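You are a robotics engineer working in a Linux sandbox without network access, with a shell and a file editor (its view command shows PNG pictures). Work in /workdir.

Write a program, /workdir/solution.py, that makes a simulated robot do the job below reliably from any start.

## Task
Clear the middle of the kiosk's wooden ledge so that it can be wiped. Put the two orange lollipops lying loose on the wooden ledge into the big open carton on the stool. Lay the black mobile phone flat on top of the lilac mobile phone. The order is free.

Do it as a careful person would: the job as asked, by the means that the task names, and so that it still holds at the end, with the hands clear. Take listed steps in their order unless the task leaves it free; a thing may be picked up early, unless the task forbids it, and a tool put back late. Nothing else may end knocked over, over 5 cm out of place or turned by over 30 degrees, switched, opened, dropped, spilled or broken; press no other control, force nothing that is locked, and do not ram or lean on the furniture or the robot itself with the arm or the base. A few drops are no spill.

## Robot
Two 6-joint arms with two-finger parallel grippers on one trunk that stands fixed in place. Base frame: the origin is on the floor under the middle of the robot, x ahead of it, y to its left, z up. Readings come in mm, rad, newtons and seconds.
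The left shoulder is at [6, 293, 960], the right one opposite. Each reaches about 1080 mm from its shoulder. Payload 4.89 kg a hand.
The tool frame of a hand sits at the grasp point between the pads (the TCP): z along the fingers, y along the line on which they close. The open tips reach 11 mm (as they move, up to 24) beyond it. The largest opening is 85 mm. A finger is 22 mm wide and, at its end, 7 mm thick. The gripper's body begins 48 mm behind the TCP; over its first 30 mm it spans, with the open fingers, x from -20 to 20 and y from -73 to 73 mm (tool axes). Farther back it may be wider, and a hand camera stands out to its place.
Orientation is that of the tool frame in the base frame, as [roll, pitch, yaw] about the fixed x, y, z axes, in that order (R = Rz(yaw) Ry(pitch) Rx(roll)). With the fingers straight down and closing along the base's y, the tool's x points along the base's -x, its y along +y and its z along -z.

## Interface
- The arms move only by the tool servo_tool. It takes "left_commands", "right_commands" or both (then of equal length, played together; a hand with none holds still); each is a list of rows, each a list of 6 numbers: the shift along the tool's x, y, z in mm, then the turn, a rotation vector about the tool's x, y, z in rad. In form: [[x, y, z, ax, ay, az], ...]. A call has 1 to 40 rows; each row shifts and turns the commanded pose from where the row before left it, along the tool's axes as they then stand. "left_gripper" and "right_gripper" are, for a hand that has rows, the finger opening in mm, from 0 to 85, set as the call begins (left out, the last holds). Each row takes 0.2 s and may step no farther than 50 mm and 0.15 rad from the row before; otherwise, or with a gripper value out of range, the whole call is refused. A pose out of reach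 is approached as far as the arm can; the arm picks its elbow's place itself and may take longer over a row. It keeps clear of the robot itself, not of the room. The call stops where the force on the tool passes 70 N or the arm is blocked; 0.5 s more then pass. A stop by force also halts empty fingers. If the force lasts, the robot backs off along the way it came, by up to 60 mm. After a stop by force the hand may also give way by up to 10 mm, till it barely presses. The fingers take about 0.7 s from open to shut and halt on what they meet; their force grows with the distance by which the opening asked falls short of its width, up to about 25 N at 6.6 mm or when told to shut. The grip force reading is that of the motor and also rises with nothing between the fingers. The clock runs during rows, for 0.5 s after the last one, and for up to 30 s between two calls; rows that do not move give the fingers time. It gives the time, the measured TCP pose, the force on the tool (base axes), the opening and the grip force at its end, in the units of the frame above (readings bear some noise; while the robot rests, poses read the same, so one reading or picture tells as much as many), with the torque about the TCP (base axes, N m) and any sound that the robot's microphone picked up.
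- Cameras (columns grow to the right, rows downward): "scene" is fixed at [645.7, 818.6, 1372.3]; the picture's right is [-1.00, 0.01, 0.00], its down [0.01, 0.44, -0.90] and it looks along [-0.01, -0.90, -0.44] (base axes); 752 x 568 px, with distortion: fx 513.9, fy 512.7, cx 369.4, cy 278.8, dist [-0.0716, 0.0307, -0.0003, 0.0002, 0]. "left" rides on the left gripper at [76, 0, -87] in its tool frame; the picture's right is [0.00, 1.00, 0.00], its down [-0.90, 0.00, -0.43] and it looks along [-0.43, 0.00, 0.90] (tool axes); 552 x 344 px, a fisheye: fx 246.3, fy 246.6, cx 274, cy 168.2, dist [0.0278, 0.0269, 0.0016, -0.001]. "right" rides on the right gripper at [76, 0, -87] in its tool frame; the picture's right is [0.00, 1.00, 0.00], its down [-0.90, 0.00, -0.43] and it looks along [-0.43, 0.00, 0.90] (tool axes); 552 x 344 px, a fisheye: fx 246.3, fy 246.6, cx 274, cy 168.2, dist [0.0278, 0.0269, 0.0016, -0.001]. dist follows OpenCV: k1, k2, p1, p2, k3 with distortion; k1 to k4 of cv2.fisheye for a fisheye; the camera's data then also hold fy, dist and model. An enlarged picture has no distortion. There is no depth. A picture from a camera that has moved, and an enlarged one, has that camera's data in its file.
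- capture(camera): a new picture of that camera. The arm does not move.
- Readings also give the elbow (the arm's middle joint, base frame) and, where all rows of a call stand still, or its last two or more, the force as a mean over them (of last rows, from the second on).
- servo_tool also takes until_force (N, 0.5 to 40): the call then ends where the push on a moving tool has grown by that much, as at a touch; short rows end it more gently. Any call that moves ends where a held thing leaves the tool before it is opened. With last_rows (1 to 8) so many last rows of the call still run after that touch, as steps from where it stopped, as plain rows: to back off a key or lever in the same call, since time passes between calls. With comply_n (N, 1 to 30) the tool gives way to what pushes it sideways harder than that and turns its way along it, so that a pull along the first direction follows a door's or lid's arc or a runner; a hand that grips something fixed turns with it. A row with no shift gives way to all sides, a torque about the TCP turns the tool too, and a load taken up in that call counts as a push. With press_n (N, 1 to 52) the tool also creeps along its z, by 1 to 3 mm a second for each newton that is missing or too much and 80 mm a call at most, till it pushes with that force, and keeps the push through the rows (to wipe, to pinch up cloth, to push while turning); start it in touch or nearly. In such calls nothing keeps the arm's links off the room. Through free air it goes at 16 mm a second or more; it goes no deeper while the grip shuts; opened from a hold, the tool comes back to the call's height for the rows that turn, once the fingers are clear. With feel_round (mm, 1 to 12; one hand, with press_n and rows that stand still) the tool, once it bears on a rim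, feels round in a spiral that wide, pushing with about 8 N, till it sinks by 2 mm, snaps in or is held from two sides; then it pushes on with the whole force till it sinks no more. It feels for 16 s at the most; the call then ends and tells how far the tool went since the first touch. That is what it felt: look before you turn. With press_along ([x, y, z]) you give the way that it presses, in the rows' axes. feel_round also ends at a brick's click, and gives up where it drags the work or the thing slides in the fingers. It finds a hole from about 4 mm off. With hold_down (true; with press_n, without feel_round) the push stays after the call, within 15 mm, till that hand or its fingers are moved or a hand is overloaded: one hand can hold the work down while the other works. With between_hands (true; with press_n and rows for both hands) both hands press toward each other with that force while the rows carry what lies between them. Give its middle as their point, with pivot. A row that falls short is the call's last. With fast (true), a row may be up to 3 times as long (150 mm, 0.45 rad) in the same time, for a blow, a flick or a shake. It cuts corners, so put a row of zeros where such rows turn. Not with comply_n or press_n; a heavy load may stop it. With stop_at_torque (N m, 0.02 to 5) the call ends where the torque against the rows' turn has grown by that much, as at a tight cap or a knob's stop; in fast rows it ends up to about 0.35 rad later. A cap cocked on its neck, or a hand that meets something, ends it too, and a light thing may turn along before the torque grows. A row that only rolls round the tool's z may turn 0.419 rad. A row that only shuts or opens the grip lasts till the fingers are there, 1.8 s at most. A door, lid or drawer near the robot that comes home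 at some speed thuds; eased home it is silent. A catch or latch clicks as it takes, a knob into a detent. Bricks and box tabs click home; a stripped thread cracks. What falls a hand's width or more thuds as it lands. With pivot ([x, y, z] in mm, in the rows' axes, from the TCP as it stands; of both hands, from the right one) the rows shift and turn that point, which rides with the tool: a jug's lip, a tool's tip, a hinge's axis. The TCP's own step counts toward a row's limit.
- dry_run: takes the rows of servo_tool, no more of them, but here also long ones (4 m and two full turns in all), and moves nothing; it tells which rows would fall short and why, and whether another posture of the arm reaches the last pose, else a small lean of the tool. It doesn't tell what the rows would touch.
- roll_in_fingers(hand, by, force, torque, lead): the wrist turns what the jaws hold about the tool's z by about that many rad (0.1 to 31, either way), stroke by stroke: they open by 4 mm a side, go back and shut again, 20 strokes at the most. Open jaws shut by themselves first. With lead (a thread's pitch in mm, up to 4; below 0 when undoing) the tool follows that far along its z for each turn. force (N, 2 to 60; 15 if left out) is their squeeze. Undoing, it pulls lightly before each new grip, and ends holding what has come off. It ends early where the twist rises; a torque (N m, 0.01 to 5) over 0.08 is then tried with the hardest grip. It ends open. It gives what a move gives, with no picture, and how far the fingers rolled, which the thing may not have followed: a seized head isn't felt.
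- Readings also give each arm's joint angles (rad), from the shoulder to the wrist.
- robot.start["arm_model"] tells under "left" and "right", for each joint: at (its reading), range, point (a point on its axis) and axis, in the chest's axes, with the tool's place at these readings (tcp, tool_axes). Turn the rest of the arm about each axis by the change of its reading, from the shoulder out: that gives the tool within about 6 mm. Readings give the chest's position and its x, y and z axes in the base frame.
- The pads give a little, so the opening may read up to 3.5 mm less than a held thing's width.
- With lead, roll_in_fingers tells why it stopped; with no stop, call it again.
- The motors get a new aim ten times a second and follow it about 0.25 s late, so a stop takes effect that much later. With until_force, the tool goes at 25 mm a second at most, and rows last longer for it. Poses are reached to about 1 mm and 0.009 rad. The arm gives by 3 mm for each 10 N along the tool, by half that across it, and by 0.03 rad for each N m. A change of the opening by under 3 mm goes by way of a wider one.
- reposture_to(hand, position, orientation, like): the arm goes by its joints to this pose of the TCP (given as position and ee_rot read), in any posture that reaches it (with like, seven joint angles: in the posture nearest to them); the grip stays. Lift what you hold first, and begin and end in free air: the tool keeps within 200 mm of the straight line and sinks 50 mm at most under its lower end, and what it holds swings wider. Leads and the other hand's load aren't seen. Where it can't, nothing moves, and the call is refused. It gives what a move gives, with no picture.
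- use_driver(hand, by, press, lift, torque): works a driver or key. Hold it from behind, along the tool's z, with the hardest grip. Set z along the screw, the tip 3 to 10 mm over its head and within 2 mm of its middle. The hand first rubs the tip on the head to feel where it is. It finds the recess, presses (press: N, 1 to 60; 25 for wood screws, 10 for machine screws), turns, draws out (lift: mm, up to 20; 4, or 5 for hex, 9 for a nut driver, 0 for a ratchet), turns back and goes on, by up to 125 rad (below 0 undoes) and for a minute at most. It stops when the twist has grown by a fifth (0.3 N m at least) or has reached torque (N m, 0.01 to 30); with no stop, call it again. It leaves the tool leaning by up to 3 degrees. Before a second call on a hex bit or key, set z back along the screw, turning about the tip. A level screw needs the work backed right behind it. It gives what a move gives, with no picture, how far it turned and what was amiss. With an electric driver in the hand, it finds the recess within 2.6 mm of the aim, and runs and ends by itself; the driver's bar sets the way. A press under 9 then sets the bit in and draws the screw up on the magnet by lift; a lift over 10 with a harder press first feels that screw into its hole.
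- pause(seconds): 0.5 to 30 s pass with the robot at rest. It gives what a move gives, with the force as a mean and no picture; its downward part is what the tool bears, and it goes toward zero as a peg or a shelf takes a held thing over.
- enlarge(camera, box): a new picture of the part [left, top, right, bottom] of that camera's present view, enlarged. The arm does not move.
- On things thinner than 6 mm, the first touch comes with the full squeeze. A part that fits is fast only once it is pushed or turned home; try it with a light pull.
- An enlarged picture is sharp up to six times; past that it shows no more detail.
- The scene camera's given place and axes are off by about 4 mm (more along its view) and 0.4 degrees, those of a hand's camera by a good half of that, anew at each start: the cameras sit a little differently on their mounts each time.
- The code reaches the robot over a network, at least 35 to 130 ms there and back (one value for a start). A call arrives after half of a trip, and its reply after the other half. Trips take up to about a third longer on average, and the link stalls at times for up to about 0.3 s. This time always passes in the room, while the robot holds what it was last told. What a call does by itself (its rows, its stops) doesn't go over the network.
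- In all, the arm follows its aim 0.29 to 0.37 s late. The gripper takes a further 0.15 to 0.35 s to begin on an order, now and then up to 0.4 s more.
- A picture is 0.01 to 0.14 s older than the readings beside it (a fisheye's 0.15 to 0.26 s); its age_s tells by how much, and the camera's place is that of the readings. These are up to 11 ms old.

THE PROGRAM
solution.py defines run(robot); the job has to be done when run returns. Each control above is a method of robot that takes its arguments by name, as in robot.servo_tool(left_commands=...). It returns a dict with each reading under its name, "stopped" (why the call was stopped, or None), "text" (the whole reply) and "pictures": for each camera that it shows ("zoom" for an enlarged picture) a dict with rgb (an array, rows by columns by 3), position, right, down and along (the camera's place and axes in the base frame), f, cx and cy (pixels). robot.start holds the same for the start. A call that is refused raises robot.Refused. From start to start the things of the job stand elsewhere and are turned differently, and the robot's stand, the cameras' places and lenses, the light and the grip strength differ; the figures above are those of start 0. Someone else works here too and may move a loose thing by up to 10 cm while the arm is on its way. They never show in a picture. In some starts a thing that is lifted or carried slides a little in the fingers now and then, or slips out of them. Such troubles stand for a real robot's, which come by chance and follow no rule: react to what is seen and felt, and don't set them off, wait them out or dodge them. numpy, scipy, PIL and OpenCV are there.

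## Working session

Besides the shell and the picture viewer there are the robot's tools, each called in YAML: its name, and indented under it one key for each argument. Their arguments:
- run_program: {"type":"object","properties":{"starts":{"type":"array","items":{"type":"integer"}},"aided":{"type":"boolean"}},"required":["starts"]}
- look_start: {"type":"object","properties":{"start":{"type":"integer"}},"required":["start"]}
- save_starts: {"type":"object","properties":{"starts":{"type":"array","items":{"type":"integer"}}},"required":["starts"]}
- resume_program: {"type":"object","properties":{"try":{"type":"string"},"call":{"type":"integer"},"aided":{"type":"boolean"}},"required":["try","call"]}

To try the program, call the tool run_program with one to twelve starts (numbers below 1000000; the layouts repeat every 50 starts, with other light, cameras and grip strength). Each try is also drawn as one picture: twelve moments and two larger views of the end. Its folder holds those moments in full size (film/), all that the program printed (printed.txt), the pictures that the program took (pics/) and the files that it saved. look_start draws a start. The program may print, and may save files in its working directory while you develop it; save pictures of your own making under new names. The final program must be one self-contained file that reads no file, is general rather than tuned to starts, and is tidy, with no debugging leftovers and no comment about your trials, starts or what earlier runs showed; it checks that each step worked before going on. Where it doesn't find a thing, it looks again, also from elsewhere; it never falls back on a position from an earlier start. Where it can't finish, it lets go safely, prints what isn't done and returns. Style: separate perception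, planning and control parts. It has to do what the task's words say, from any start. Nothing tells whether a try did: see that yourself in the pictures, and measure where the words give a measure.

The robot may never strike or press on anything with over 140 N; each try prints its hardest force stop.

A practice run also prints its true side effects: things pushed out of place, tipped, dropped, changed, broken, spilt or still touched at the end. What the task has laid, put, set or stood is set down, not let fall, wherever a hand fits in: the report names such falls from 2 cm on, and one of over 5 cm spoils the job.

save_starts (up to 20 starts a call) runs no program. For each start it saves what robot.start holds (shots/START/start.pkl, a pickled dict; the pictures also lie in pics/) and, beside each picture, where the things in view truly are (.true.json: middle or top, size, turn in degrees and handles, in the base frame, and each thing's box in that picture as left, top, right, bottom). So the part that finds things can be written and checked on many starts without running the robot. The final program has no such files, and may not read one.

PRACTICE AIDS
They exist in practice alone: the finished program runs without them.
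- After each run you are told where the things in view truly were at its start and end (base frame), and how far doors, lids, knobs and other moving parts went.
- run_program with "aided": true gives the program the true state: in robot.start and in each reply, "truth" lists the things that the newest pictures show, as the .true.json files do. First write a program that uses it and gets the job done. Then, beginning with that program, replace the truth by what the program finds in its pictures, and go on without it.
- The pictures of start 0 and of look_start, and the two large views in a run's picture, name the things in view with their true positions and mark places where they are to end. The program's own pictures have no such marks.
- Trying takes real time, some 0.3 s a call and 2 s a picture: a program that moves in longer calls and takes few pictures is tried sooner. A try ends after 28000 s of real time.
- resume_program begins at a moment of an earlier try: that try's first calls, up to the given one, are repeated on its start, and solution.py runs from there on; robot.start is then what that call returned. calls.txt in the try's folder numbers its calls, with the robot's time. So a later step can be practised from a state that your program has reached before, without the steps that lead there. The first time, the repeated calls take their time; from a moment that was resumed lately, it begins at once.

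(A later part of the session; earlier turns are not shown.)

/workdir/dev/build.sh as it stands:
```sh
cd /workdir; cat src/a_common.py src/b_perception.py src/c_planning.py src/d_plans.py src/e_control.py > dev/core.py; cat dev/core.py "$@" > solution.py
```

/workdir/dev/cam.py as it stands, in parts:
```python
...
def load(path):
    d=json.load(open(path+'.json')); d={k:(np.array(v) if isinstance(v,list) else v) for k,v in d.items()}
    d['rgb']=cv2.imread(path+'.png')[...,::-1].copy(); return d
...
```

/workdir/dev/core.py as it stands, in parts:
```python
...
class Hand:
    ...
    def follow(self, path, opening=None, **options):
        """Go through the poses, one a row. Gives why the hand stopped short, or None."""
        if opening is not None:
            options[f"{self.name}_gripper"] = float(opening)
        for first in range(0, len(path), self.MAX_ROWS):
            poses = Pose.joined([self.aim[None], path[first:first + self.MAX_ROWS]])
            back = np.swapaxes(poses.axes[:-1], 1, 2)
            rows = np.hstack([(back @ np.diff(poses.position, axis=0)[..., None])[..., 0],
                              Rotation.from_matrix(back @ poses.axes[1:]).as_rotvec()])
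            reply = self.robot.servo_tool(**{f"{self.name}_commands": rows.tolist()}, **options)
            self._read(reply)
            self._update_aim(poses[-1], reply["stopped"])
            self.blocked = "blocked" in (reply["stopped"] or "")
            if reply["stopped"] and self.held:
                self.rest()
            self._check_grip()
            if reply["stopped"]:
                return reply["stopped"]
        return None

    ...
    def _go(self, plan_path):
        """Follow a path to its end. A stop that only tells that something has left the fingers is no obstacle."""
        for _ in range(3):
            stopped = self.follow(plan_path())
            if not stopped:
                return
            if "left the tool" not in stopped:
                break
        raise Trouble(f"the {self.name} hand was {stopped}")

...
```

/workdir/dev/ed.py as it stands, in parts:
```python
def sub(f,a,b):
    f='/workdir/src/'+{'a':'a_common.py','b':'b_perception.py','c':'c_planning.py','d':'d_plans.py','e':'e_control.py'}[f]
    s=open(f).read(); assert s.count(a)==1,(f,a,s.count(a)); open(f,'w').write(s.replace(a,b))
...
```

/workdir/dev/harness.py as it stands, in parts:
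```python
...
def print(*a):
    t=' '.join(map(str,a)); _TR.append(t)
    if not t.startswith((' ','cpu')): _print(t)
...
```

```bash
cd /workdir && cat src/c_planning.py
```

```text
# ======================================================================================
# Planning
# ======================================================================================

class Arm:
    """Closed-form kinematics of one arm, elbow up. The left arm is the right one's mirror image."""

    def __init__(self, name, start):
        model = start["arm_model"][name]
        self.name = name
        self.mirror = np.array([1.0, -1.0 if name == "left" else 1.0, 1.0])
        base, shoulder, _, elbow, wrist, bend, roll = np.array(model["point"]) * self.mirror
        across, forward = np.array(model["axis"])[[1, 5]] * self.mirror
        self.base = base + np.array(start["chest position"]) * self.mirror
        self.upper_arm = length(np.cross(elbow - shoulder, across))
        self.forearm = length(np.cross(wrist - elbow, across))
        self.side_offset = abs((bend - base) @ across)
        self.wrist_offset = abs((roll - bend) @ forward)
        self.hand_length = length(np.cross(np.array(model["tcp"]) * self.mirror - bend, forward))
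        self.roll_limit = model["range"][-1][1] - 1.5 * DEG

    def joints(self, pose):
        """The joint angles for the pose(s), and by how much the arm could stretch further."""
        x, z = pose.axes[..., 0] * self.mirror, pose.axes[..., 2] * self.mirror
        centre = pose.position * self.mirror - self.hand_length * z - self.base
        radius = np.maximum(length(centre[..., :2]), self.side_offset)
        pan = np.arctan2(centre[..., 1], centre[..., 0]) - np.arcsin(self.side_offset / radius)
        ahead, across = at_height(unit(pan), 0.0), at_height(unit(pan + np.pi / 2), 0.0)
        offset = np.cross(z, across)
        offset /= length(offset)[..., None]
        wrist = centre - self.wrist_offset * offset
        out, up = dot(wrist, ahead), wrist[..., 2]
        a, b = self.upper_arm, self.forearm
        elbow = np.arccos(np.clip((out ** 2 + up ** 2 - a ** 2 - b ** 2) / (2 * a * b), -1, 1))
        shoulder = np.arctan2(out, up) - np.arctan2(b * np.sin(elbow), a + b * np.cos(elbow))
        pitch = shoulder + elbow - np.arctan2(-offset[..., 2], dot(offset, ahead))
        bend = np.arccos(np.clip(dot(z, across), -1, 1))
        roll = np.arctan2(dot(x, np.cross(offset, z)), -dot(x, offset))
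        return np.stack([pan, shoulder, elbow, pitch, bend, roll], axis=-1), a + b - np.hypot(out, up)

    def reaches(self, pose, spare=8.0):
        joints, slack = self.joints(pose)
        return (slack > spare) & (np.abs(joints[..., 5]) < self.roll_limit)

    def pose(self, joints):
        _, _, centre, across, offset = self._skeleton(joints)
        bend, roll = joints[..., 4:5], joints[..., 5:6]
        z = np.cos(bend) * across + np.sin(bend) * np.cross(across, offset)
        x = np.sin(roll) * np.cross(offset, z) - np.cos(roll) * offset
        position, x, z = (centre + self.hand_length * z) * self.mirror, x * self.mirror, z * self.mirror
        return Pose(position, np.stack([x, np.cross(z, x), z], axis=-1))

    def spheres(self, joints):
        """Spheres that cover the arm with its joint housings up to the hand: middles (..., n, 3) and radii (n)."""
        elbow, wrist, centre, across, offset = self._skeleton(joints)
        bend = centre - self.wrist_offset * offset
        under_upper_arm = np.cross(across, elbow - self.base) / self.upper_arm
        under_forearm = np.cross(across, wrist - elbow) / self.forearm
        rows = [(wrist - 13 * across, 41, bend, 41, 7), (bend - 13 * offset, 41, centre, 41, 6),
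                (wrist + 7 * across, 41, elbow + 7 * across, 58, 14),
                (wrist - 36 * across + 25 * under_forearm, 15, elbow + 7 * across, 58, 30)]
        for aside, below in ((105, 49), (130, 48), (155, 45), (180, 39)):
            shift = aside * across + below * under_upper_arm
            rows.append(((self.base + elbow) / 2 + shift, 32, elbow + shift, 32, 10))
        spheres = [(a + (b - a) * share, thick + (thin - thick) * share)
                   for a, thick, b, thin, count in rows for share in np.linspace(0, 1, count)]
        normal = np.cross(across, offset)
        for cos, sin in unit(np.arange(12) * 30 * DEG):
            spheres += [(wrist - 36 * across + 25 * (cos * offset + sin * normal), 16),
                        (bend - 42 * offset + 25 * (cos * across + sin * normal), 16)]
        middles, radii = zip(*spheres)
        return np.stack(middles, axis=-2) * self.mirror, np.array(radii, float)

    def _skeleton(self, joints):
        pan, shoulder = joints[..., 0], joints[..., 1:2]
        forearm = shoulder + joints[..., 2:3]
        pitch = forearm - joints[..., 3:4]
        ahead, across = at_height(unit(pan), 0.0), at_height(unit(pan + np.pi / 2), 0.0)
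        elbow = self.base + self.upper_arm * (np.sin(shoulder) * ahead + np.cos(shoulder) * UP)
        wrist = elbow + self.forearm * (np.sin(forearm) * ahead + np.cos(forearm) * UP)
        offset = np.cos(pitch) * ahead - np.sin(pitch) * UP
        return elbow, wrist, wrist + self.side_offset * across + self.wrist_offset * offset, across, offset


@dataclass
class Block:
    """An upright box from which the robot keeps a margin."""
    centre: np.ndarray
    size: np.ndarray
    yaw: float
    bottom: float
    top: float
    margin: float

    @staticmethod
    def between(x, y, z, margin):
        return Block(np.array([np.mean(x), np.mean(y)]), np.array([x[1] - x[0], y[1] - y[0]]), 0.0, *z, margin)

    def bounds(self):
        half = np.abs(turned(self.size / 2 * [(1, 1), (1, -1)], self.yaw)).max(axis=0)
        return (at_height(self.centre - half, self.bottom) - self.margin,
                at_height(self.centre + half, self.top) + self.margin)

    def distance(self, points):
        x, y = points[..., 0] - self.centre[0], points[..., 1] - self.centre[1]
        cos, sin = unit(self.yaw)
        u, v = np.abs(cos * x + sin * y) - self.size[0] / 2, np.abs(cos * y - sin * x) - self.size[1] / 2
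        w = np.maximum(self.bottom - points[..., 2], points[..., 2] - self.top)
        outside = np.sqrt(np.maximum(u, 0) ** 2 + np.maximum(v, 0) ** 2 + np.maximum(w, 0) ** 2)
        return outside + np.minimum(np.maximum(np.maximum(u, v), w), 0) - self.margin


@dataclass
class Rod:
    """All points within a radius of a line piece; a ball if both ends are the same."""
    start: np.ndarray
    end: np.ndarray
    radius: float

    def bounds(self):
        return np.minimum(self.start, self.end) - self.radius, np.maximum(self.start, self.end) + self.radius

    def distance(self, points):
        way = self.end - self.start
        share = np.clip((points - self.start) @ way / max(way @ way, 1e-9), 0, 1)
        return length(points - self.start - share[..., None] * way) - self.radius


def carton_obstacles(carton, margin, thickness=12.0):
    """The four walls, the rag that hangs over the left one, and the goods in the near half and along the right."""
    def block(place, size, top, gap):
        return Block(carton.centre + turned(place, carton.yaw), np.array(size), carton.yaw, 0.0, top, gap)

    long, wide = CARTON_SIZE
    end, side = long / 2 - 12 + thickness / 2, wide / 2 - 6 + thickness / 2
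    return ([block((way * end, 0), (thickness, 2 * side), CARTON_RIM_Z, margin) for way in (-1, 1)]
            + [block((0, way * side), (2 * end + 12, thickness), CARTON_RIM_Z, margin) for way in (-1, 1)]
            + [block((long / 2 - 90, wide / 2), (175, 64), CARTON_RIM_Z + 30, margin),
               block((-long / 2, 0), (long + 50, wide), CARTON_FLOOR_Z + 100, max(margin, -5.0)),
               block((0, -wide / 2), (long, 106), CARTON_FLOOR_Z + 30, max(margin, -5.0))])


def kiosk_obstacles(ledge, margin):
    """The ledge, the glass shelves with their goods, the racks at both ends and the sloping wafer box."""
    x, y, z = ledge.front, ledge.right, LEDGE_Z
    whole = (y - 350, y + 1000)
    blocks = [Block.between((x, ledge.back), whole, (0, z), 0.0),
              Block.between((x + 203, x + 600), whole, (z + 120, z + 132), margin),
              Block.between((x + 270, x + 600), whole, (z + 120, z + 400), margin),
              Block.between((x + 203, x + 600), (y + 540, y + 1000), (z + 120, z + 200), margin),
              Block.between((x - 3, x + 600), whole, (z + 547, z + 900), margin),
              Block.between((x - 8, x + 600), (y - 350, y - 82), (0, z + 900), margin),
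              Block.between((x - 8, x + 600), (y + LEDGE_OPEN_LENGTH - 3, y + 1000), (0, z + 900), margin)]
    for share in np.arange(0.5, 6) / 6:
        middle = x + 15 + 150 * share
        blocks.append(Block.between((middle - 13, middle + 13), (y - 90, y + 5 - 10 * share),
                                    (z, z + 41 + 27 * share), 1.5))
    return blocks


def phone_obstacle(phone):
    return Block(phone.centre, PHONE_SIZE, phone.yaw, phone.bottom, phone.top - 2.0, 2.0)


def lollipop_obstacles(lollipop):
    ball = lollipop.point(0.0)
    return [Rod(ball, ball, BALL_RADIUS + 1), Rod(ball, lollipop.point(STICK_LENGTH), STICK_RADIUS + 1)]


def obstacles_of(scene, without=()):
    """Everything in the scene that the robot must not touch, apart from the things named."""
    def counts(thing):
        return thing is not None and not any(thing is other for other in without)

    found = carton_obstacles(scene.carton, 5.0 + scene.caution) if scene.carton else []
    found += kiosk_obstacles(scene.ledge, 12.0 + scene.caution) if scene.ledge else []
    found += [phone_obstacle(phone) for phone in (scene.black, scene.lilac) if counts(phone)]
    return found + [part for lollipop in scene.lollipops if counts(lollipop) for part in lollipop_obstacles(lollipop)]


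WRIST_SPHERES = np.array([(0.0, 0.0, z, 41.0) for z in range(-120, -270, -20)])


@lru_cache(maxsize=None)
def hand_spheres(opening):
    """Points and spheres that outline the hand and its camera's line of sight, one (x, y, z, radius) a row."""
    pieces = finger_segments(opening) + [PALM, SIDE_BOX, CAMERA_BODY]
    points = np.unique(np.concatenate([edge_points(piece, 24.0) for piece in pieces]).round(1), axis=0)
    round_parts = [(45, 0, -113, 8), (60, 0, -106, 8)]
    round_parts += [(*(30 * unit(angle)), -104, 9) for angle in np.arange(12) * 30 * DEG]
    sight = np.outer([0.85, 0.7, 0.55, 0.4], CAMERA_BODY.mean(axis=0))
    return np.concatenate([at_height(points, 0.0), round_parts, at_height(sight, 3.0), WRIST_SPHERES])


AMPLE_ROOM = 25.0


def free_space(points, radii, obstacles):
    """For each set of spheres (sets, n, 3), the least room that it leaves to the obstacles, up to AMPLE_ROOM."""
    room = np.full(len(points), AMPLE_ROOM)
    reach = (radii + AMPLE_ROOM)[:, None]
    lowest, highest = points.min(axis=0) - reach, points.max(axis=0) + reach
    for obstacle in obstacles:
        low, high = obstacle.bounds()
        near = np.all((highest > low) & (lowest < high), axis=1)
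        if near.any():
            room = np.minimum(room, (obstacle.distance(points[:, near]) - radii[near]).min(axis=1))
    return room


def wrist_clearance(arm, poses, obstacles, carried=WRIST_SPHERES, spare=6.0):
    """The room that the arm and the spheres that it carries have at each pose: below 0 in a collision."""
    room = np.full(len(poses), -np.inf)
    joints, slack = arm.joints(poses)
    reached = np.flatnonzero(slack > spare)
    for first in range(0, len(reached), 150):
        some = reached[first:first + 150]
        links, link_radii = arm.spheres(joints[some])
        points = np.concatenate([poses[some].to_base(carried[:, :3]), links], axis=-2)
        room[some] = free_space(points, np.concatenate([carried[:, 3], link_radii]), obstacles)
    return room


def clearance(arm, poses, opening, obstacles, load=None, spare=6.0):
    """The room that arm, hand and load have at each pose: below 0 in a collision, -inf out of reach.

    A load is given as spheres in the tool frame, one (x, y, z, radius) a row.
    """
    room = np.full(len(poses), -np.inf)
    carried = hand_spheres(round(opening)) if load is None else np.concatenate([hand_spheres(round(opening)), load])
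    reached = arm.reaches(poses, spare)
    room[reached] = wrist_clearance(arm, poses[reached], obstacles, carried, spare)
    return room


def leaning_axes(heading, lean, camera_ahead):
    """Tool axes with the fingers leaning from straight down toward the heading, and closing level.

    The camera rides ahead of the fingers and above them, or else behind them and low.
    """
    heading, lean, camera_ahead = np.broadcast_arrays(heading, lean, camera_ahead)
    z = at_height(np.sin(lean)[..., None] * unit(heading), -np.cos(lean))
    y = at_height(unit(heading + np.where(camera_ahead, -np.pi / 2, np.pi / 2)), 0.0)
    return np.stack([np.cross(y, z), y, z], axis=-1)


def tips_at(point, heading, lean, camera_ahead, opening):
    """The leaning pose(s) in which the point lies midway between the fingertips' lowest corners."""
    axes = leaning_axes(heading, lean, camera_ahead)
    low_side = np.where(camera_ahead, -1.0, 1.0)[..., None] * axes[..., 0]
    position = point - tip_reach(opening) * axes[..., 2] - FINGER_HALF_WIDTH * low_side
    return Pose(position, np.broadcast_to(axes, position.shape + (3,)))
```

```bash
cd /workdir && cat src/d_plans.py; cat dev/harness.py; cat dev/ed.py
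```

```text
# ---- Ways from pose to pose ----------------------------------------------------------

def straight_path(start, end, step=25.0, turn=0.1):
    """Poses from after the start up to the end, along a straight line."""
    spin = Rotation.from_matrix(start.axes.T @ end.axes).as_rotvec()
    count = int(max(length(end.position - start.position) / step, length(spin) / turn)) + 1
    shares = np.linspace(0, 1, count + 1)[1:, None]
    return Pose(start.position + shares * (end.position - start.position),
                start.axes @ Rotation.from_rotvec(shares * spin).as_matrix())


def joint_path(arm, start, end, step=25.0, turn=0.12):
    """Poses from after the start up to the end, with all joints turning evenly."""
    first, last = arm.joints(start)[0], arm.joints(end)[0]
    probe = arm.pose(np.linspace(first, last, 21))
    shifts = length(np.diff(probe.position, axis=0))
    turns = Rotation.from_matrix(np.swapaxes(probe.axes[:-1], 1, 2) @ probe.axes[1:]).magnitude()
    count = int(20 * max(shifts.max() / step, turns.max() / turn)) + 1
    return arm.pose(np.linspace(first, last, count + 1)[1:])


def raised(arm, pose, rise, retreat=0.0):
    """The pose moved up, and toward the shoulder by the retreat or by as much more as the reach asks."""
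    inward = at_height((arm.base * arm.mirror - pose.position)[:2], 0.0)
    for extra in np.arange(0.0, 200.0, 3.0):
        moved = pose.shifted(rise * UP + (retreat + extra) * inward / length(inward))
        if arm.joints(moved)[1] > 5.0:
            break
    return moved


def rising_ways(arm, start, end):
    """The direct way, then ways that rise and draw back more and more at one or both ends."""
    def detour(pose, height, retreat):
        poses = [pose]
        if height > pose.position[2]:
            poses.append(raised(arm, pose, height - pose.position[2]))
        if retreat:
            poses.append(raised(arm, poses[-1], 0.0, retreat))
        return poses

    detours = [(0, 0), (LEDGE_Z + 75, 0), (LEDGE_Z + 120, 0), (LEDGE_Z + 160, 0), (LEDGE_Z + 160, 60),
               (LEDGE_Z + 200, 150)]
    for out, back in sorted(itertools.product(range(len(detours)), repeat=2), key=sum):
        yield detour(start, *detours[out]), detour(end, *detours[back])[::-1]


def level_ways(arm, start, end):
    """Ways that stay low, so that what slips does not fall far. They swerve, or turn sooner or later."""
    yield [start], [end]
    spin = Rotation.from_matrix(start.axes.T @ end.axes).as_rotvec()
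    swerves = np.array([(0, 0, 0), (-20, 0, 0), (0, 30, 0), (20, 0, 0), (-35, 30, 0), (-35, 0, 0)]) * arm.mirror
    for swerve, shift, turn in itertools.product(swerves, (1.0, 0.6, 0.3, 0.0), (1.0, 0.7, 0.35, 0.0)):
        yield [start, Pose(start.position + shift * (end.position - start.position) + swerve,
                           start.axes @ Rotation.from_rotvec(turn * spin).as_matrix())], [end]


def plan_route(arm, start, end, opening, obstacles, load, ways):
    """The first of the ways that is free, as a list of legs, or None.

    A way is a list of poses from the start on and one up to the end. The joints turn evenly between the two.
    """
    def room(path):
        return clearance(arm, path, opening, obstacles, load, spare=0.0)

    needed = min(2.0, np.maximum(room(Pose.joined([start[None], end[None]])), -8.0).min() - 0.7)
    for leaving, arriving in ways(arm, start, end):
        def legs(step):
            return ([straight_path(a, b, step, 0.004 * step) for a, b in zip(leaving, leaving[1:])]
                    + [joint_path(arm, leaving[-1], arriving[0], step, 0.004 * step)]
                    + [straight_path(a, b, step, 0.004 * step) for a, b in zip(arriving, arriving[1:])])

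        if all(room(Pose.joined(legs(step))).min() >= needed for step in (32.0, 6.0)):
            return legs(32.0)
    return None


def parking_pose(arm, now):
    """A high pose on the arm's own side, with the hand rolled as it is now."""
    roll = np.clip(arm.joints(now)[0][5], -2.8, 2.8)
    return arm.pose(np.array([-0.25, -0.15, 1.4, 1.25, np.pi / 2, roll]))


def plan_view(arm, now, place, obstacles, opening=FULL_OPENING):
    """A pose, near in joint angles, whose camera is at or a little short of the place and looks down."""
    heading, lean, short = combinations(np.arange(-40, 41, 5) * DEG, np.array([25, 30, 36, 42]) * DEG,
                                        [0.0, 20.0, 40.0, 70.0, 100.0])
    axes = leaning_axes(heading, lean, True)
    poses = Pose(place - np.outer(short, (1, 0, 0)) - axes @ CAMERA_BODY.mean(axis=0), axes)
    roll = arm.joints(poses)[0][:, 5]
    cost = (short / 20 + lean / (8 * DEG) + np.abs(heading) / (10 * DEG) + np.abs(roll - arm.joints(now)[0][5]) / 6
            + 10 * (np.abs(roll) > arm.roll_limit - 4 * DEG))
    best = cheapest(cost, clearance(arm, poses, opening, obstacles, spare=12.0) > 10.0)
    return None if best is None else poses[best]


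def cheapest(cost, allowed):
    """The index of the allowed choice with the least cost, or None."""
    return int(np.argmin(np.where(allowed, cost, np.inf))) if np.any(allowed) else None


def descent_room(arm, poses, opening, obstacles, rise, load=None):
    """The least room on the way straight down to each pose."""
    room = clearance(arm, poses, opening, obstacles, load)
    for height in np.linspace(rise, 0, int(rise / 40) + 1, endpoint=False):
        free = room > 0
        room[free] = np.minimum(room[free],
                                clearance(arm, poses[free].shifted(height * UP), opening, obstacles, load, 4.0))
    return room


@dataclass
class Grasp:
    """Where the fingers close: at this pose, their tips just clear the support once they hold the thing."""
    arm: Arm
    pose: Pose
    opening: float           # on the way in
    width: float             # of the thing


def as_load(spheres, pose):
    """The spheres in the tool frame of a hand that takes hold at this pose."""
    return at_height(pose.to_tool(spheres[:, :3]), spheres[:, 3])


def moved_along(pose, origin, target, turn):
    """The pose(s) carried along with a thing that goes from the origin to the target (x, y) and turns."""
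    spin = Rotation.from_rotvec(np.multiply.outer(turn, UP)).as_matrix()
    lever = pose.position - at_height(origin, 0.0)
    return Pose(at_height(target, 0.0) + (spin @ lever[..., None])[..., 0], spin @ pose.axes)


TIP_GAP = 0.6                # between the closed fingertips and the support


def lowest_tip(axes, opening):
    """How far the lowest fingertip corner lies above the TCP (below 0: under it)."""
    return (tip_reach(opening) * axes[..., 2, 2] - FINGER_HALF_WIDTH * np.abs(axes[..., 2, 0])
            - (opening / 2 + 7) * np.abs(axes[..., 2, 1]))


# ---- Lollipops -----------------------------------------------------------------------

RELEASE_GAP = 10.0           # by how much the fingers open to let go
CARTON_GIVE = 12.0           # how far a wall of the carton may be brushed aside where there is no other way


def plan_lollipop_grasp(arm, now, lollipop, scene):
    """The best grasp and its cost: round the ball where there is room, else on the stick, past the frill."""
    others = obstacles_of(scene, without=[lollipop])
    ball, stick = lollipop_obstacles(lollipop)
    holds = [(0.0, 2 * BALL_RADIUS, 46.0, np.arange(-30, 31, 15) * DEG, stick, 0.0)]
    holds += [(along, 2 * STICK_RADIUS, 20.0, [0.0], ball, along / 12) for along in (37.0, 42.0, 48.0)]
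    outward = np.arctan2(*(lollipop.ball - (arm.base * arm.mirror)[:2])[::-1])
    found = []
    for along, width, opening, skews, own_part, handicap in holds:
        heading, lean, skew, side = combinations(outward + np.arange(-45, 46, 15) * DEG, np.arange(0, 46, 4) * DEG,
                                                 skews, [-1.0, 1.0])
        z = leaning_axes(heading, lean, False)[..., 2]
        y = side[:, None] * np.cross(z, at_height(unit(lollipop.yaw + skew), 0.0))
        y /= length(y)[:, None]
        axes = np.stack([np.cross(y, z), y, z], axis=-1)
        spot = lollipop.point(along)
        lowest = np.minimum(lowest_tip(axes, width), lowest_tip(axes, opening))
        advance = (lollipop.bottom + TIP_GAP - lowest - spot[2]) / z[:, 2]
        poses = Pose(spot + advance[:, None] * z, axes)
        depth = tip_reach(width) + advance
        room = np.minimum(descent_room(arm, poses.shifted(5 * UP), opening, others, 40.0),
                          clearance(arm, poses, width, [own_part]) + 1.0)
        roll = arm.joints(poses)[0][:, 5]
        cost = (handicap - depth / 2 - np.minimum(room, 5.0) + lean / (15 * DEG) + np.abs(skew) / (30 * DEG)
                + np.abs(roll - arm.joints(now)[0][5]) / 2 + 3 * (np.abs(roll) > arm.roll_limit - 5 * DEG))
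        best = cheapest(cost, (room > 2.0) & (depth > 3.0))
        if best is not None:
            found.append((cost[best], Grasp(arm, poses[best], opening, width)))
    return min(found, key=lambda pair: pair[0], default=(np.inf, None))


def lollipop_spheres(lollipop):
    """The ball and beads along the stick, one (x, y, z, radius) a row."""
    along = np.linspace(0, STICK_LENGTH, 8)
    return at_height(lollipop.point(along), np.where(along > 0, STICK_RADIUS, BALL_RADIUS))


def roomiest_wrist_poses(arm, carton, walls):
    """For each lean of the hand and each place along the carton's floor, the pose midway between the walls."""
    along, forward, outward, across = combinations(np.arange(45.0, 151.0, 15.0), np.arange(-21, 22, 7) * DEG,
                                                   np.arange(0, 41, 5) * DEG, np.arange(-110.0, 80.0, 3.0))
    own_side = -arm.mirror[1]
    axes = leaning_axes(np.arctan2(own_side * outward, forward), np.hypot(outward, forward), True)
    spots = carton.centre + turned(np.stack([along, own_side * across], axis=-1), carton.yaw)
    poses = Pose(at_height(spots, CARTON_FLOOR_Z + 5) - tip_reach(BALL_RADIUS) * axes[..., 2], axes)
    room = wrist_clearance(arm, poses, walls).reshape(-1, len(np.unique(across)))
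    best = np.arange(len(room)) * room.shape[1] + room.argmax(axis=1)
    return poses[best[room.max(axis=1) > 0]]


def plan_lollipop_laying(arm, now, opening, load, scene, blocked=()):
    """The pose in which the held lollipop rests on the free part of the carton's floor, or None.

    The wrist only just fits between the walls, so the lollipop is turned and rolled to suit it.
    The hand keeps away from the places where it was blocked before.
    """
    walls = carton_obstacles(scene.carton, -CARTON_GIVE, thickness=120.0)
    wrists = roomiest_wrist_poses(arm, scene.carton, walls)
    index, spin = combinations(np.arange(len(wrists)), np.arange(0, 360, 15) * DEG)
    axes = wrists.axes[index] @ Rotation.from_rotvec(np.outer(spin, UP)).as_matrix()
    undersides = axes[:, 2] @ load[:, :3].T - load[:, 3]
    lowest = np.minimum(undersides.min(axis=1), lowest_tip(axes, opening))
    poses = Pose(at_height(wrists.position[index, :2], CARTON_FLOOR_Z - lowest), axes)
    fall = np.maximum(undersides[:, 0], undersides.mean(axis=1) - 6.0) - lowest
    poses, fall = poses[fall < 11.0], fall[fall < 11.0]
    lying = [replace(part, radius=part.radius + 5) for other in scene.in_carton for part in lollipop_obstacles(other)]
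    lying += [Rod(place, place, 20.0) for place in blocked]
    room = descent_room(arm, poses, opening + RELEASE_GAP, walls, 60.0, load)
    roll = np.abs(arm.joints(poses)[0][:, 5] - arm.joints(now)[0][5])
    best = cheapest(fall / 2 + roll - room,
                    (room > 0) & (clearance(arm, poses, opening + RELEASE_GAP, lying, load) > 0))
    return None if best is None else poses[best]


# ---- The phone -----------------------------------------------------------------------

PHONE_LEANS = np.arange(12, 49, 3) * DEG
PHONE_HOLD_BACK = 6.0        # the fingertips' low corners lie this far short of the phone's middle
PHONE_RELEASE_OPENING = 80.0
PHONE_LIFT = 24.0


@dataclass
class Laying:
    """A way to lay the held phone on the lilac one. The cost grows as the two are less in line."""
    lean: float
    camera_ahead: bool
    pose: Pose
    roll: float
    cost: float

    @property
    def above(self):
        return self.pose.shifted((PHONE_LIFT - PHONE_THICKNESS) * UP)


@dataclass
class Carry:
    """A grasp of the black phone and the laying that goes with it."""
    grasp: Grasp
    laying: Laying


def phone_spheres(phone):
    """Points round the lower and the upper edge, one (x, y, z, 0) a row."""
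    return at_height(np.concatenate([phone_outline(phone.centre, phone.yaw, z) for z in (phone.bottom, phone.top)]), 0)


def lies_on(upper, lower):
    return upper.bottom > lower.top - 0.5 and length(upper.centre - lower.centre) < 20.0


def holding_pose(centre, heading, bottom, lean, camera_ahead):
    """The pose(s) of a hand that holds a level phone by its long sides."""
    tips = at_height(centre - PHONE_HOLD_BACK * unit(heading), bottom + TIP_GAP)
    return tips_at(tips, heading, lean, camera_ahead, PHONE_SIZE[1] - 1)


def plan_layings(arm, scene):
    """For each way of holding the phone, the best laying on either side of the wrist's dead angle."""
    lilac = scene.lilac
    obstacles = obstacles_of(scene, without=[scene.black, lilac])
    skews = np.array([0, 2, 4, 6, 9, 12, 16, 21, 27, 34, 42, 51, 62, 75, 90]) * DEG
    skew, aside = combinations(np.concatenate([skews, -skews[1:]]), [0.0, 3.0, 5.0, 7.0, 9.0, 11.0, 14.0])
    cost = np.abs(skew) / DEG + aside * 0.7
    skew, aside, cost = (values[np.argsort(cost)] for values in (skew, aside, cost))
    heading = wrapped(lilac.yaw + skew - 15 * DEG, np.pi) + 15 * DEG
    centre = lilac.centre + np.outer(aside, (0, 1))
    outline = phone_outline(centre, heading, lilac.top + 1)
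    fits = free_space(outline, np.zeros(outline.shape[1]), obstacles) > 2.0
    layings = []
    for lean, camera_ahead in itertools.product(PHONE_LEANS, (False, True)):
        poses = holding_pose(centre, heading, lilac.top, lean, camera_ahead)
        free = fits & (descent_room(arm, poses, PHONE_RELEASE_OPENING, obstacles, PHONE_LIFT - PHONE_THICKNESS) > 0)
        roll = arm.joints(poses)[0][:, 5]
        for branch in (roll < 0, roll >= 0):
            best = cheapest(cost, free & branch)
            if best is not None:
                layings.append(Laying(lean, camera_ahead, poses[best], roll[best], cost[best]))
    return sorted(layings, key=lambda laying: laying.cost + laying.lean / (8 * DEG))


def can_take(arm, poses, laying, obstacles):
    """Whether a phone can be taken up in these poses and brought to the laying."""
    possible = np.abs(arm.joints(poses)[0][:, 5] - laying.roll) < np.pi
    possible[possible] = descent_room(arm, poses[possible], FULL_OPENING, obstacles, PHONE_LIFT) > 0
    return possible


def plan_carry(arm, scene, layings, leeway):
    """A way to take the black phone where it lies and bring it to one of the layings, or None.

    With each step of leeway, the fingers may come down a little farther from its middle and more askew.
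    """
    phone = scene.black
    sunk = replace(scene.lilac, bottom=LEDGE_Z - 3.0)       # a fingertip may come to rest on the lilac phone
    obstacles = obstacles_of(replace(scene, black=None, lilac=sunk))
    tilt = Rotation.from_rotvec([phone.slope[1], -phone.slope[0], 0.0]).as_matrix()
    for steps, laying in itertools.product(range(leeway + 1), layings):
        misses = np.array(sorted(range(-steps, steps + 1), key=abs))
        skew, shift, way = combinations(3.5 * DEG * misses, 5.0 * misses, [0, np.pi])
        level = holding_pose(np.outer(shift, unit(phone.yaw)), phone.yaw + way + skew, 0.0,
                             laying.lean, laying.camera_ahead)
        poses = Pose(at_height(phone.centre, phone.bottom) + level.position @ tilt.T, tilt @ level.axes)
        poses = poses.shifted(np.outer(np.maximum(0.0, LEDGE_Z + TIP_GAP - poses.position[:, 2]
                                                  - lowest_tip(poses.axes, PHONE_SIZE[1])), UP))
        for pose in poses[can_take(arm, poses, laying, obstacles)]:
            if plan_route(arm, raised(arm, pose, LEDGE_Z + PHONE_LIFT - phone.bottom), laying.above,
                          PHONE_SIZE[1], obstacles, as_load(phone_spheres(phone), pose), level_ways):
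                return Carry(Grasp(arm, pose, FULL_OPENING, PHONE_SIZE[1]), laying)
    return None


@dataclass
class Stroke:
    """Both fingertips press on the phone and slide it over the ledge along this path."""
    arm: Arm
    opening: float
    path: Pose


# Fingertips that are closer together turn the phone less readily: (opening, mm of sliding for each degree).
STROKE_OPENINGS = ((85.0, 0.9), (65.0, 1.9), (45.0, 3.2))


class SlidePlanner:
    """Plans strokes that bring the black phone to where it can be taken up."""

    GRID = np.array([8.0, 12.0, 5 * DEG])
    EFFORT = np.array([8.0, 12.0, 7.0])      # of one grid step in x, y and heading
    CHANGE_OF_ARM = 12.0

    def __init__(self, taker, scene, layings):
        ledge = scene.ledge
        steps = (np.arange(ledge.front + 55, ledge.back - 54, self.GRID[0]),
                 np.arange(ledge.right + 60, ledge.right + LEDGE_BARE_LENGTH - 40, self.GRID[1]),
                 np.arange(-100 * DEG, 140 * DEG, self.GRID[2]))
        x, y, self.heading = combinations(*steps)
        self.centre = np.stack([x, y], axis=-1)
        self.obstacles = obstacles_of(scene, without=[scene.black])
        notes = Block.between((ledge.front, ledge.back), ledge.right + np.array([LEDGE_BARE_LENGTH, LEDGE_OPEN_LENGTH]),
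                              (LEDGE_Z, LEDGE_Z + 12), 0.0)
        self.in_the_way = [part for part in self.obstacles if part.bounds()[1][2] > LEDGE_Z] + [notes]
        self.room = self._phone_room(self.centre, self.heading)
        takeable = np.zeros(len(x), bool)
        for laying in layings:
            open_cases = np.flatnonzero(~takeable & (self.room > 4.0))
            poses = holding_pose(self.centre[open_cases], self.heading[open_cases], LEDGE_Z,
                                 laying.lean, laying.camera_ahead)
            takeable[open_cases] = can_take(taker, poses, laying, self.obstacles)
        takeable = takeable.reshape([len(values) for values in steps])
        self.possible = takeable.any()
        depth = distance_transform_edt(takeable, sampling=self.EFFORT)
        self.remaining = (distance_transform_edt(depth < min(11.0, depth.max()), sampling=self.EFFORT)
                          - np.minimum(depth, 20.0)).ravel()

    def _phone_room(self, centre, heading):
        outline = phone_outline(centre, heading, LEDGE_Z + 4)
        return free_space(outline, np.zeros(outline.shape[1]), self.in_the_way)

    def plan(self, arms, phone, visited):
        """The stroke that leaves the least to do, or None. It shuns places that led nowhere before."""
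        if not self.possible:
            return None
        travel, turn = length(self.centre - phone.centre), wrapped(self.heading - phone.yaw, np.pi)
        cost = self.remaining + 0.08 * travel
        for earlier in visited + [phone]:
            apart = np.hypot(length(self.centre - earlier.centre), 80 * wrapped(self.heading - earlier.yaw, np.pi))
            cost = cost + np.maximum(0, np.where(self.remaining > 0, 30, 10) - apart)
        least_travel = np.maximum(8.0, STROKE_OPENINGS[0][1] * np.abs(turn) / DEG)
        worth_trying = (self.room > 4.0) & (travel >= least_travel) & (travel < 150)
        choices = sorted((cost[end] + rank * self.CHANGE_OF_ARM, rank, end)
                         for rank in range(len(arms)) for end in np.flatnonzero(worth_trying))
        presses = [[self._presses(arm, phone, opening) for opening, _ in STROKE_OPENINGS] for arm in arms]
        for _, rank, end in choices:
            for (opening, need), starts in zip(STROKE_OPENINGS, presses[rank]):
                if len(starts) and travel[end] >= need * abs(turn[end]) / DEG:
                    path = self._stroke_path(arms[rank], phone, self.centre[end], turn[end], opening, starts)
                    if path is not None:
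                        return Stroke(arms[rank], opening, path)
        return None

    def _presses(self, arm, phone, opening):
        """The free poses with both fingertips well on the phone's face, the most central and upright first."""
        outward = np.arctan2(*(phone.centre - (arm.base * arm.mirror)[:2])[::-1])
        short, lean, heading, camera_ahead = combinations(
            [0.0, 12.0, 24.0], np.arange(12, 53, 5) * DEG, outward + np.arange(-63, 64, 7) * DEG, [False, True])
        middle = phone.centre - short[:, None] * unit(heading)
        span = (opening / 2 + 3.5) * unit(heading + np.pi / 2)
        tips = turned(np.stack([middle - span, middle + span]) - phone.centre, -phone.yaw)
        poses = tips_at(at_height(middle, LEDGE_Z + PHONE_THICKNESS), heading, lean, camera_ahead, opening)
        poses = poses[np.all(np.abs(tips) < PHONE_SIZE / 2 - 8, axis=(0, 2))]
        return poses[descent_room(arm, poses, opening, self.obstacles, 15.0) > 0]

    def _stroke_path(self, arm, phone, centre, turn, opening, starts):
        def carried(poses, share):
            middle = phone.centre + np.multiply.outer(share, centre - phone.centre)
            return moved_along(poses, phone.centre, middle, share * turn)

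        starts = starts[arm.reaches(carried(starts, 1.0))]
        if not len(starts):
            return None
        shares = np.linspace(0, 1, int(max(length(centre - phone.centre) / 5, abs(turn) / 0.04)) + 2)
        room = self._phone_room(phone.centre + np.outer(shares, centre - phone.centre), phone.yaw + shares * turn)
        if room.min() < min(3.0, room[0] - 0.5):
            return None
        for index in np.flatnonzero(descent_room(arm, carried(starts, 1.0), opening, self.obstacles, 15.0) > 0):
            path = carried(starts[index], shares)
            smooth = np.abs(np.diff(arm.joints(path)[0][:, 5])).max() < 1.0
            if smooth and clearance(arm, path, opening, self.obstacles).min() > 0:
                return path
        return None


def plan_phone_step(taker, other, scene, visited, slide_first):
    """A carry, or else a stroke that leads toward one, or None.

    The more strokes it has taken, or if there is no other way, the less exactly the phone is held and laid.
    """
    layings = plan_layings(taker, scene)
    least = min((laying.cost for laying in layings), default=0.0)
    for allowance, leeway in ((7.0 + 5.0 * max(0, len(visited) - 2), min(len(visited), 2)), (100.0, 2)):
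        good = [laying for laying in layings if laying.cost <= least + allowance]
        plan = plan_carry(taker, scene, good, leeway)
        if plan is None or slide_first:
            plan = SlidePlanner(taker, scene, good).plan([taker, other], scene.black, visited) or plan
        if plan:
            return plan
    return None




# ======================= practice harness (not part of the final program) ==============
import pickle as _pk, time as _tm, sys as _sys
_print=print; _TR=[]
def print(*a):
    t=' '.join(map(str,a)); _TR.append(t)
    if not t.startswith((' ','cpu')): _print(t)
_LOG=[]; _MV=[]; _ST={'truth':[], 'known':{}}
class _Rec:
    def __init__(s,r): s._r=r; s.start=r.start; s.Refused=r.Refused
    def __getattr__(s,n):
        f=getattr(s._r,n)
        def g(**k):
            r=f(**k); _ST['n']=_ST.get('n',0)+1
            if n=='capture': _ST['truth']=r.get('truth') or []
            elif n=='servo_tool':
                h='left' if 'left_commands' in k else 'right'; _ST['h']=h
                _MV.append(dict(n=_ST['n'],h=h,stopped=r['stopped'],**{a:r[h+'_'+a] for a in ('position','ee_rot','joint angles','elbow')}))
                print('  #%d t%.1f %s rows%d'%(_ST['n'],r['clock'],h,len(k[h+'_commands'])),{a:b for a,b in k.items() if 'commands' not in a and a!='press_along'},r[h+'_position'],'w',r[h+'_grip_width'],'gf',r[h+'_gripper_force'],'F',r[h+'_contact_force'],(r['stopped'] or '')[11:70],[(a,r[a]) for a in r if 'reach' in a or 'sound' in a or 'heard' in a])
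            elif n=='pause':
                x=[(a,r[a]) for a in r if 'sound' in a or 'heard' in a]
                if x: print('  #%d pause'%_ST['n'],x)
            return r
        return g
_look=Hand.look
def _look2(self):
    v=_look(self); v.truth=_ST['truth']; f=_sys._getframe(1); tag=f.f_code.co_name+'<'+f.f_back.f_code.co_name+'<'+f.f_back.f_back.f_code.co_name
    _LOG.append(dict(picture=dict(v.picture),position=self.pose.position,axes=self.pose.axes,opening=self.opening,truth=v.truth,tag=tag,load=self.held and self.held.spheres,call=_ST['n'],hand=self.name,camera_offset=self.camera_offset,found=[]))
    print(' LOOK',len(_LOG)-1,tag,[(t['name'][:3],*t.get('centre',t.get('top')),t.get('yaw'),t.get('tilt')) for t in v.truth if t['name']=='mobile phone' or (t['name']=='lollipop' and t['centre'][1]<380)])
    return v
Hand.look=_look2
def _plain(x):
    if isinstance(x,(list,tuple)): return [_plain(a) for a in x]
    if isinstance(x,(Phone,Lollipop,Carton,Ledge)): return (type(x).__name__,dict(vars(x)))
    return x if isinstance(x,(bool,float,int,np.bool_,np.floating,type(None))) or (isinstance(x,np.ndarray) and x.size<400) else None
def _short(x):
    if isinstance(x,(list,tuple)): return '['+' '.join(map(_short,x))+']'
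    if isinstance(x,(Phone,Lollipop,Carton)):
        d=list(vars(x).values()); return '(%.0f,%.0f,%.1f'%(*d[0],d[1]/DEG)+''.join(',%.0f'%a for a in d[2:3])+')'
    return str(np.round(x,2) if isinstance(x,(np.ndarray,float)) else x)[:80]
def _wrap(n):
    f=globals()[n]
    def g(*a):
        _ST['d']=_ST.get('d',0)+1
        try: r=f(*a)
        finally: _ST['d']-=1
        if _ST['d']==0:
            print('   ',n,_short(r)); _LOG[-1]['found'].append((n,_plain(a[1:]),_plain(r)))
        return r
    globals()[n]=g
for _n in list(globals()):
    if _n.startswith(('find_','shows_','refit_','track_')) or _n.endswith('has_moved'): _wrap(_n)
_run=run
def run(robot):
    try: _run(_Rec(robot))
    except Exception as e:
        import traceback; _TR.append(traceback.format_exc()); print('CRASH',repr(e)[:150])
    finally: _pk.dump((_MV,robot.start['arm_model'],robot.start['chest position']),open('moves.pkl','wb')); _pk.dump(_LOG,open('log.pkl','wb')); print('cpu',_tm.process_time()); open('trace.txt','w').write('\n'.join(_TR).replace('.0,',',').replace('.0)',')'))
def sub(f,a,b):
    f='/workdir/src/'+{'a':'a_common.py','b':'b_perception.py','c':'c_planning.py','d':'d_plans.py','e':'e_control.py'}[f]
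    s=open(f).read(); assert s.count(a)==1,(f,a,s.count(a)); open(f,'w').write(s.replace(a,b))
def cut(f,a,b,new):
    "replace from the start of a up to the start of b"
    f='/workdir/src/'+{'a':'a_common.py','b':'b_perception.py','c':'c_planning.py','d':'d_plans.py','e':'e_control.py'}[f]
    s=open(f).read(); assert s.count(a)==1,(f,a,s.count(a)); i=s.index(a); j=s.index(b,i) if b else len(s); open(f,'w').write(s[:i]+new+s[j:])
```

```bash
cd /workdir && ls; ls -d */039* 2>/dev/null; d=$(find . -type d -name '039_start309'); echo $d; grep -n -i "blocked" $d/calls.txt | cut -c1-400; grep -n -i -B6 -A6 "blocked" $d/trace.txt | cut -c1-260 | head -60; echo; grep -h -o -i "STOPPED[^\"]\{0,120\}" $(find . -name calls.txt) | sed 's/[0-9.]\+/N/g' | sort | uniq -c | sort -rn | head -20
```

```text
dev
pics
runs
shots
solution.py
src
start0
runs/039_start209
runs/039_start251
runs/039_start254
runs/039_start256
runs/039_start259
runs/039_start264
runs/039_start265
runs/039_start266
runs/039_start277
runs/039_start309
./runs/039_start309
92-  #85 t191.8 right rows22 {} [922.2, -106.5, 1070.6] w 45.2 gf 0.1 F [0.1, 0.4, 1.1]  []
93-  #86 t193.4 right rows1 {'right_gripper': 85.0} [922.2, -106.4, 1070.5] w 85.1 gf 0.1 F [0.4, -0.4, 0.8]  []
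94- LOOK 17 views_from<survey_ledge<phone_step [('lol', 683, 85, 694, 110, 46), ('lol', 769, 61, 694, 21, 8), ('mob', 1007, 7, 934, 94, 0), ('mob', 989, -127, 934, -139, 0)]
95-    find_lollipops []
96-    find_lilac_phone (989,-126,-49.3,930)
97-    find_black_phone (1007,9,3.9,930)
98:  #89 t198.1 right rows7 {} [998.1, 7.4, 1001.0] w 85.1 gf 0.1 F [0.1, 0.3, 0.5] row 7 (right hand): the arm was blocked; the commanded pose []
99:Setback: the right hand was stopped in row 7 (right hand): the arm was blocked; the commanded pose is now the measured one
100-  #90 t200.3 right rows7 {} [922, -103.8, 1069.0] w 85.1 gf 0.0 F [-0.8, 0.3, 0.4]  []
101- LOOK 18 views_from<survey_ledge<phone_step [('lol', 683, 85, 694, 110, 46), ('lol', 769, 61, 694, 21, 8), ('mob', 1007, 7, 934, 94, 0), ('mob', 989, -127, 934, -139, 0)]
102-    find_lollipops []
103-    find_lilac_phone (989,-126,-49.3,930)
104-    find_black_phone (1007,9,3.9,930)
105-  #93 t213.0 right rows40 {} [998.6, -7.1, 1012.9] w 85.1 gf 0.0 F [0.4, 0.4, 0.9]  []
```

```bash
cd /workdir; grep -h "Setback.*stopped" runs/*/printed.txt | sed 's/[0-9.]\+/N/g' | cut -c1-220 | sort | uniq -c | sort -rn | head -20; echo; grep -l "the arm was blocked;" runs/*/printed.txt; python3 - <<'E'
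import pickle,glob,re,collections
c=collections.Counter()
for f in glob.glob('runs/*/moves.pkl'):
    try: mv=pickle.load(open(f,'rb'))[0]
    except Exception as e: continue
    for m in mv:
        if m['stopped']: c[re.sub(r'[0-9.]+','N',m['stopped']).replace('left hand','H').replace('right hand','H')[:200]]+=1
for k,v in c.most_common(): print(v,k)
E
```

```text
      8 Setback: the right hand was stopped in row N (right hand): the arm was blocked (upper arm on something outside); the commanded pose is now the measured one
      3 Setback: the right hand was stopped in row N (right hand): the arm was blocked; the commanded pose is now the measured one

runs/028_start164/printed.txt
runs/039_start309/printed.txt
285 stopped in row N (H): the force on the tool changed by as much as was asked; the commanded pose now lies on the row's line, as far along as the tool got
70 stopped in row N (H): the force on the tool passed its limit at N N (the readings are from after the stop); the commanded pose is now the measured one
20 stopped in row N (H): the held thing left the tool; the commanded pose is now the measured one
11 stopped in row N (H): the arm was blocked (upper arm on something outside); the commanded pose is now the measured one
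1 stopped in row N (H): the arm was blocked; the commanded pose is now the measured one
```

```bash
cd /workdir && python3 - <<'E'
import pickle,glob,re,collections
for f in sorted(glob.glob('runs/*/moves.pkl')):
    mv=pickle.load(open(f,'rb'))[0]
    x=[(m['n'],re.search(r'limit at ([0-9.]+)',m['stopped']).group(1),[round(a) for a in m['position']]) for m in mv if m['stopped'] and 'limit' in m['stopped']]
    if x: print(f[5:-10],x)
E
grep -n -B4 -A3 "the arm was blocked;" runs/028_start164/trace.txt | cut -c1-240
```

```text
030_start150 [(143, '79', [900, 344, 1288]), (144, '70', [917, 347, 1288]), (145, '77', [921, 349, 1289]), (146, '94', [924, 350, 1290]), (147, '94', [927, 350, 1293]), (148, '82', [928, 351, 1295]), (149, '78', [929, 351, 1297]), (150, '78', [930, 350, 1299]), (151, '70', [931, 351, 1300]), (152, '90', [932, 351, 1302]), (153, '81', [931, 350, 1302]), (154, '80', [931, 350, 1302]), (155, '77', [931, 350, 1302]), (156, '96', [930, 349, 1302]), (157, '81', [930, 349, 1302]), (158, '114', [930, 348, 1302]), (159, '98', [930, 348, 1302]), (160, '77', [929, 348, 1302]), (161, '80', [930, 348, 1302]), (162, '108', [929, 347, 1302])]
030_start155 [(143, '70', [864, 352, 1292]), (144, '85', [869, 352, 1295]), (145, '75', [875, 351, 1299]), (146, '82', [877, 352, 1301]), (147, '105', [880, 352, 1305]), (148, '78', [881, 352, 1307]), (149, '93', [883, 352, 1309]), (150, '78', [883, 353, 1310]), (151, '81', [883, 353, 1310]), (152, '100', [883, 353, 1310]), (153, '90', [883, 353, 1310]), (154, '81', [883, 353, 1310]), (155, '76', [883, 353, 1310]), (156, '79', [883, 352, 1311]), (157, '107', [882, 351, 1311]), (158, '79', [882, 351, 1311]), (159, '79', [882, 351, 1311]), (160, '74', [881, 351, 1311]), (161, '81', [881, 350, 1311]), (162, '82', [881, 350,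 1311])]
030_start159 [(71, '70', [972, 398, 1286]), (72, '70', [975, 400, 1287]), (73, '74', [979, 401, 1290]), (74, '111', [981, 402, 1294]), (75, '81', [983, 403, 1296]), (76, '81', [982, 402, 1296]), (77, '99', [982, 402, 1296]), (78, '78', [982, 401, 1296]), (79, '112', [982, 401, 1296]), (80, '116', [981, 400, 1296]), (81, '130', [980, 400, 1295]), (82, '81', [980, 399, 1295]), (83, '77', [980, 398, 1295]), (84, '132', [979, 398, 1295]), (85, '103', [979, 397, 1295]), (86, '127', [979, 397, 1295]), (87, '80', [978, 396, 1295]), (88, '76', [978, 396, 1295]), (89, '80', [978, 396, 1295]), (90, '80', [977, 395, 1295]), (91, '128', [977, 395, 1295]), (92, '106', [977, 395, 1295]), (93, '75', [977, 395, 1295]), (94, '124', [977, 394, 1295]), (95, '110', [977, 394, 1295]), (96, '125', [976, 394, 1295]), (97, '112', [976, 394, 1295]), (98, '76', [976, 394, 1295]), (99, '118', [976, 394, 1295]), (100, '80', [976, 394, 1295])]
163- LOOK 29 views_from<survey_ledge<phone_step [('lol', 666, 101, 694, 125, 8), ('lol', 751, 52, 694, 46, 8), ('mob', 1010, -6, 934, 89, 0), ('mob', 987, -171, 934, -93, 0)]
164-    find_lollipops []
165-    find_lilac_phone (989,-170,-2.6,930)
166-    find_black_phone (1012,-4,-1,930)
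167:  #140 t283.1 right rows7 {} [1001.5, -7, 995.1] w 85.2 gf 0.1 F [0.1, 0.3, -1.6] row 7 (right hand): the arm was blocked; the commanded pose []
168:Setback: the right hand was stopped in row 7 (right hand): the arm was blocked; the commanded pose is now the measured one
169-  #141 t285.3 right rows7 {} [920.2, -106.9, 1070.1] w 85.2 gf 0.2 F [0.1, 0.3, 0.1]  []
170- LOOK 30 views_from<survey_ledge<phone_step [('lol', 666, 101, 694, 125, 8), ('lol', 751, 52, 694, 46, 8), ('mob', 1010, -6, 934, 89, 0), ('mob', 987, -171, 934, -93, 0)]
171-    find_lollipops []
--
173-    find_black_phone (1012,-4,-1,930)
174-  #144 t289.9 right rows7 {} [998.9, -7.6, 994.6] w 85.2 gf 0.0 F [0.2, 1, -0.2]  []
175- LOOK 31 come_down<take<carry_phone [('lol', 666, 101, 694, 125, 8), ('lol', 751, 52, 694, 46, 8), ('mob', 1010, -6, 934, 89, 0), ('mob', 987, -171, 934, -93, 0)]
176-    shows_phone True
177:  #147 t292.6 right rows3 {} [1003.2, -4.1, 975.9] w 85.2 gf 0.1 F [0.1, 0.5, 0.4] row 3 (right hand): the arm was blocked; the commanded pose []
178:Setback: the right hand was stopped in row 3 (right hand): the arm was blocked; the commanded pose is now the measured one
179-  #148 t294.1 right rows4 {} [997.9, -7.3, 1005.8] w 85.2 gf 0.1 F [0.6, -0.6, 0.0]  []
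180-  #149 t296.3 right rows7 {} [921.7, -108.2, 1068.2] w 85.2 gf 0.1 F [0.6, 0, 0.0]  []
181- LOOK 32 views_from<survey_ledge<phone_step [('lol', 666, 101, 694, 125, 8), ('lol', 751, 52, 694, 46, 8), ('mob', 1010, -6, 934, 89, 0), ('mob', 987, -171, 934, -93, 0)]
```

```bash
cd /workdir && python3 - <<'E'
import sys; sys.path.insert(0,'dev')
from ed import *
sub('e','''self.blocked = "blocked" in (reply["stopped"] or "")''','''self.blocked = "blocked (" in (reply["stopped"] or "")      # the brackets tell what it met''')
sub('e','''"""Follow a path to its end. A stop that only tells that something has left the fingers is no obstacle."""''','''"""Follow a path to its end, going on after a stop at which neither arm nor tool has met anything."""''')
sub('e','''            if "left the tool" not in stopped:
''','''            if self.blocked or "force" in stopped:
''')
E
sh dev/build.sh dev/harness.py; python3 -m pyflakes dev/core.py 2>&1 | head; awk 'length>120{print FILENAME": "FNR": "length}' dev/core.py; python3 - <<'E'
import ast,re,collections
s=open('/workdir/dev/core.py').read(); t=ast.parse(s)
names=collections.Counter(re.findall(r'[A-Za-z_][A-Za-z_0-9]*',re.sub(r'""".*?"""|#.*?\n','\n',s,flags=re.S)))
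print([n for n,c in names.items() if c==1 and (re.search(r'(def|class) '+n+r'\b',s) or re.search(r'\b'+n+r'\b *(,[^\n=]*)?= ',s))])
E
```

```text
python3.13: No module named pyflakes
['__getitem__', '__len__', 'run']
```

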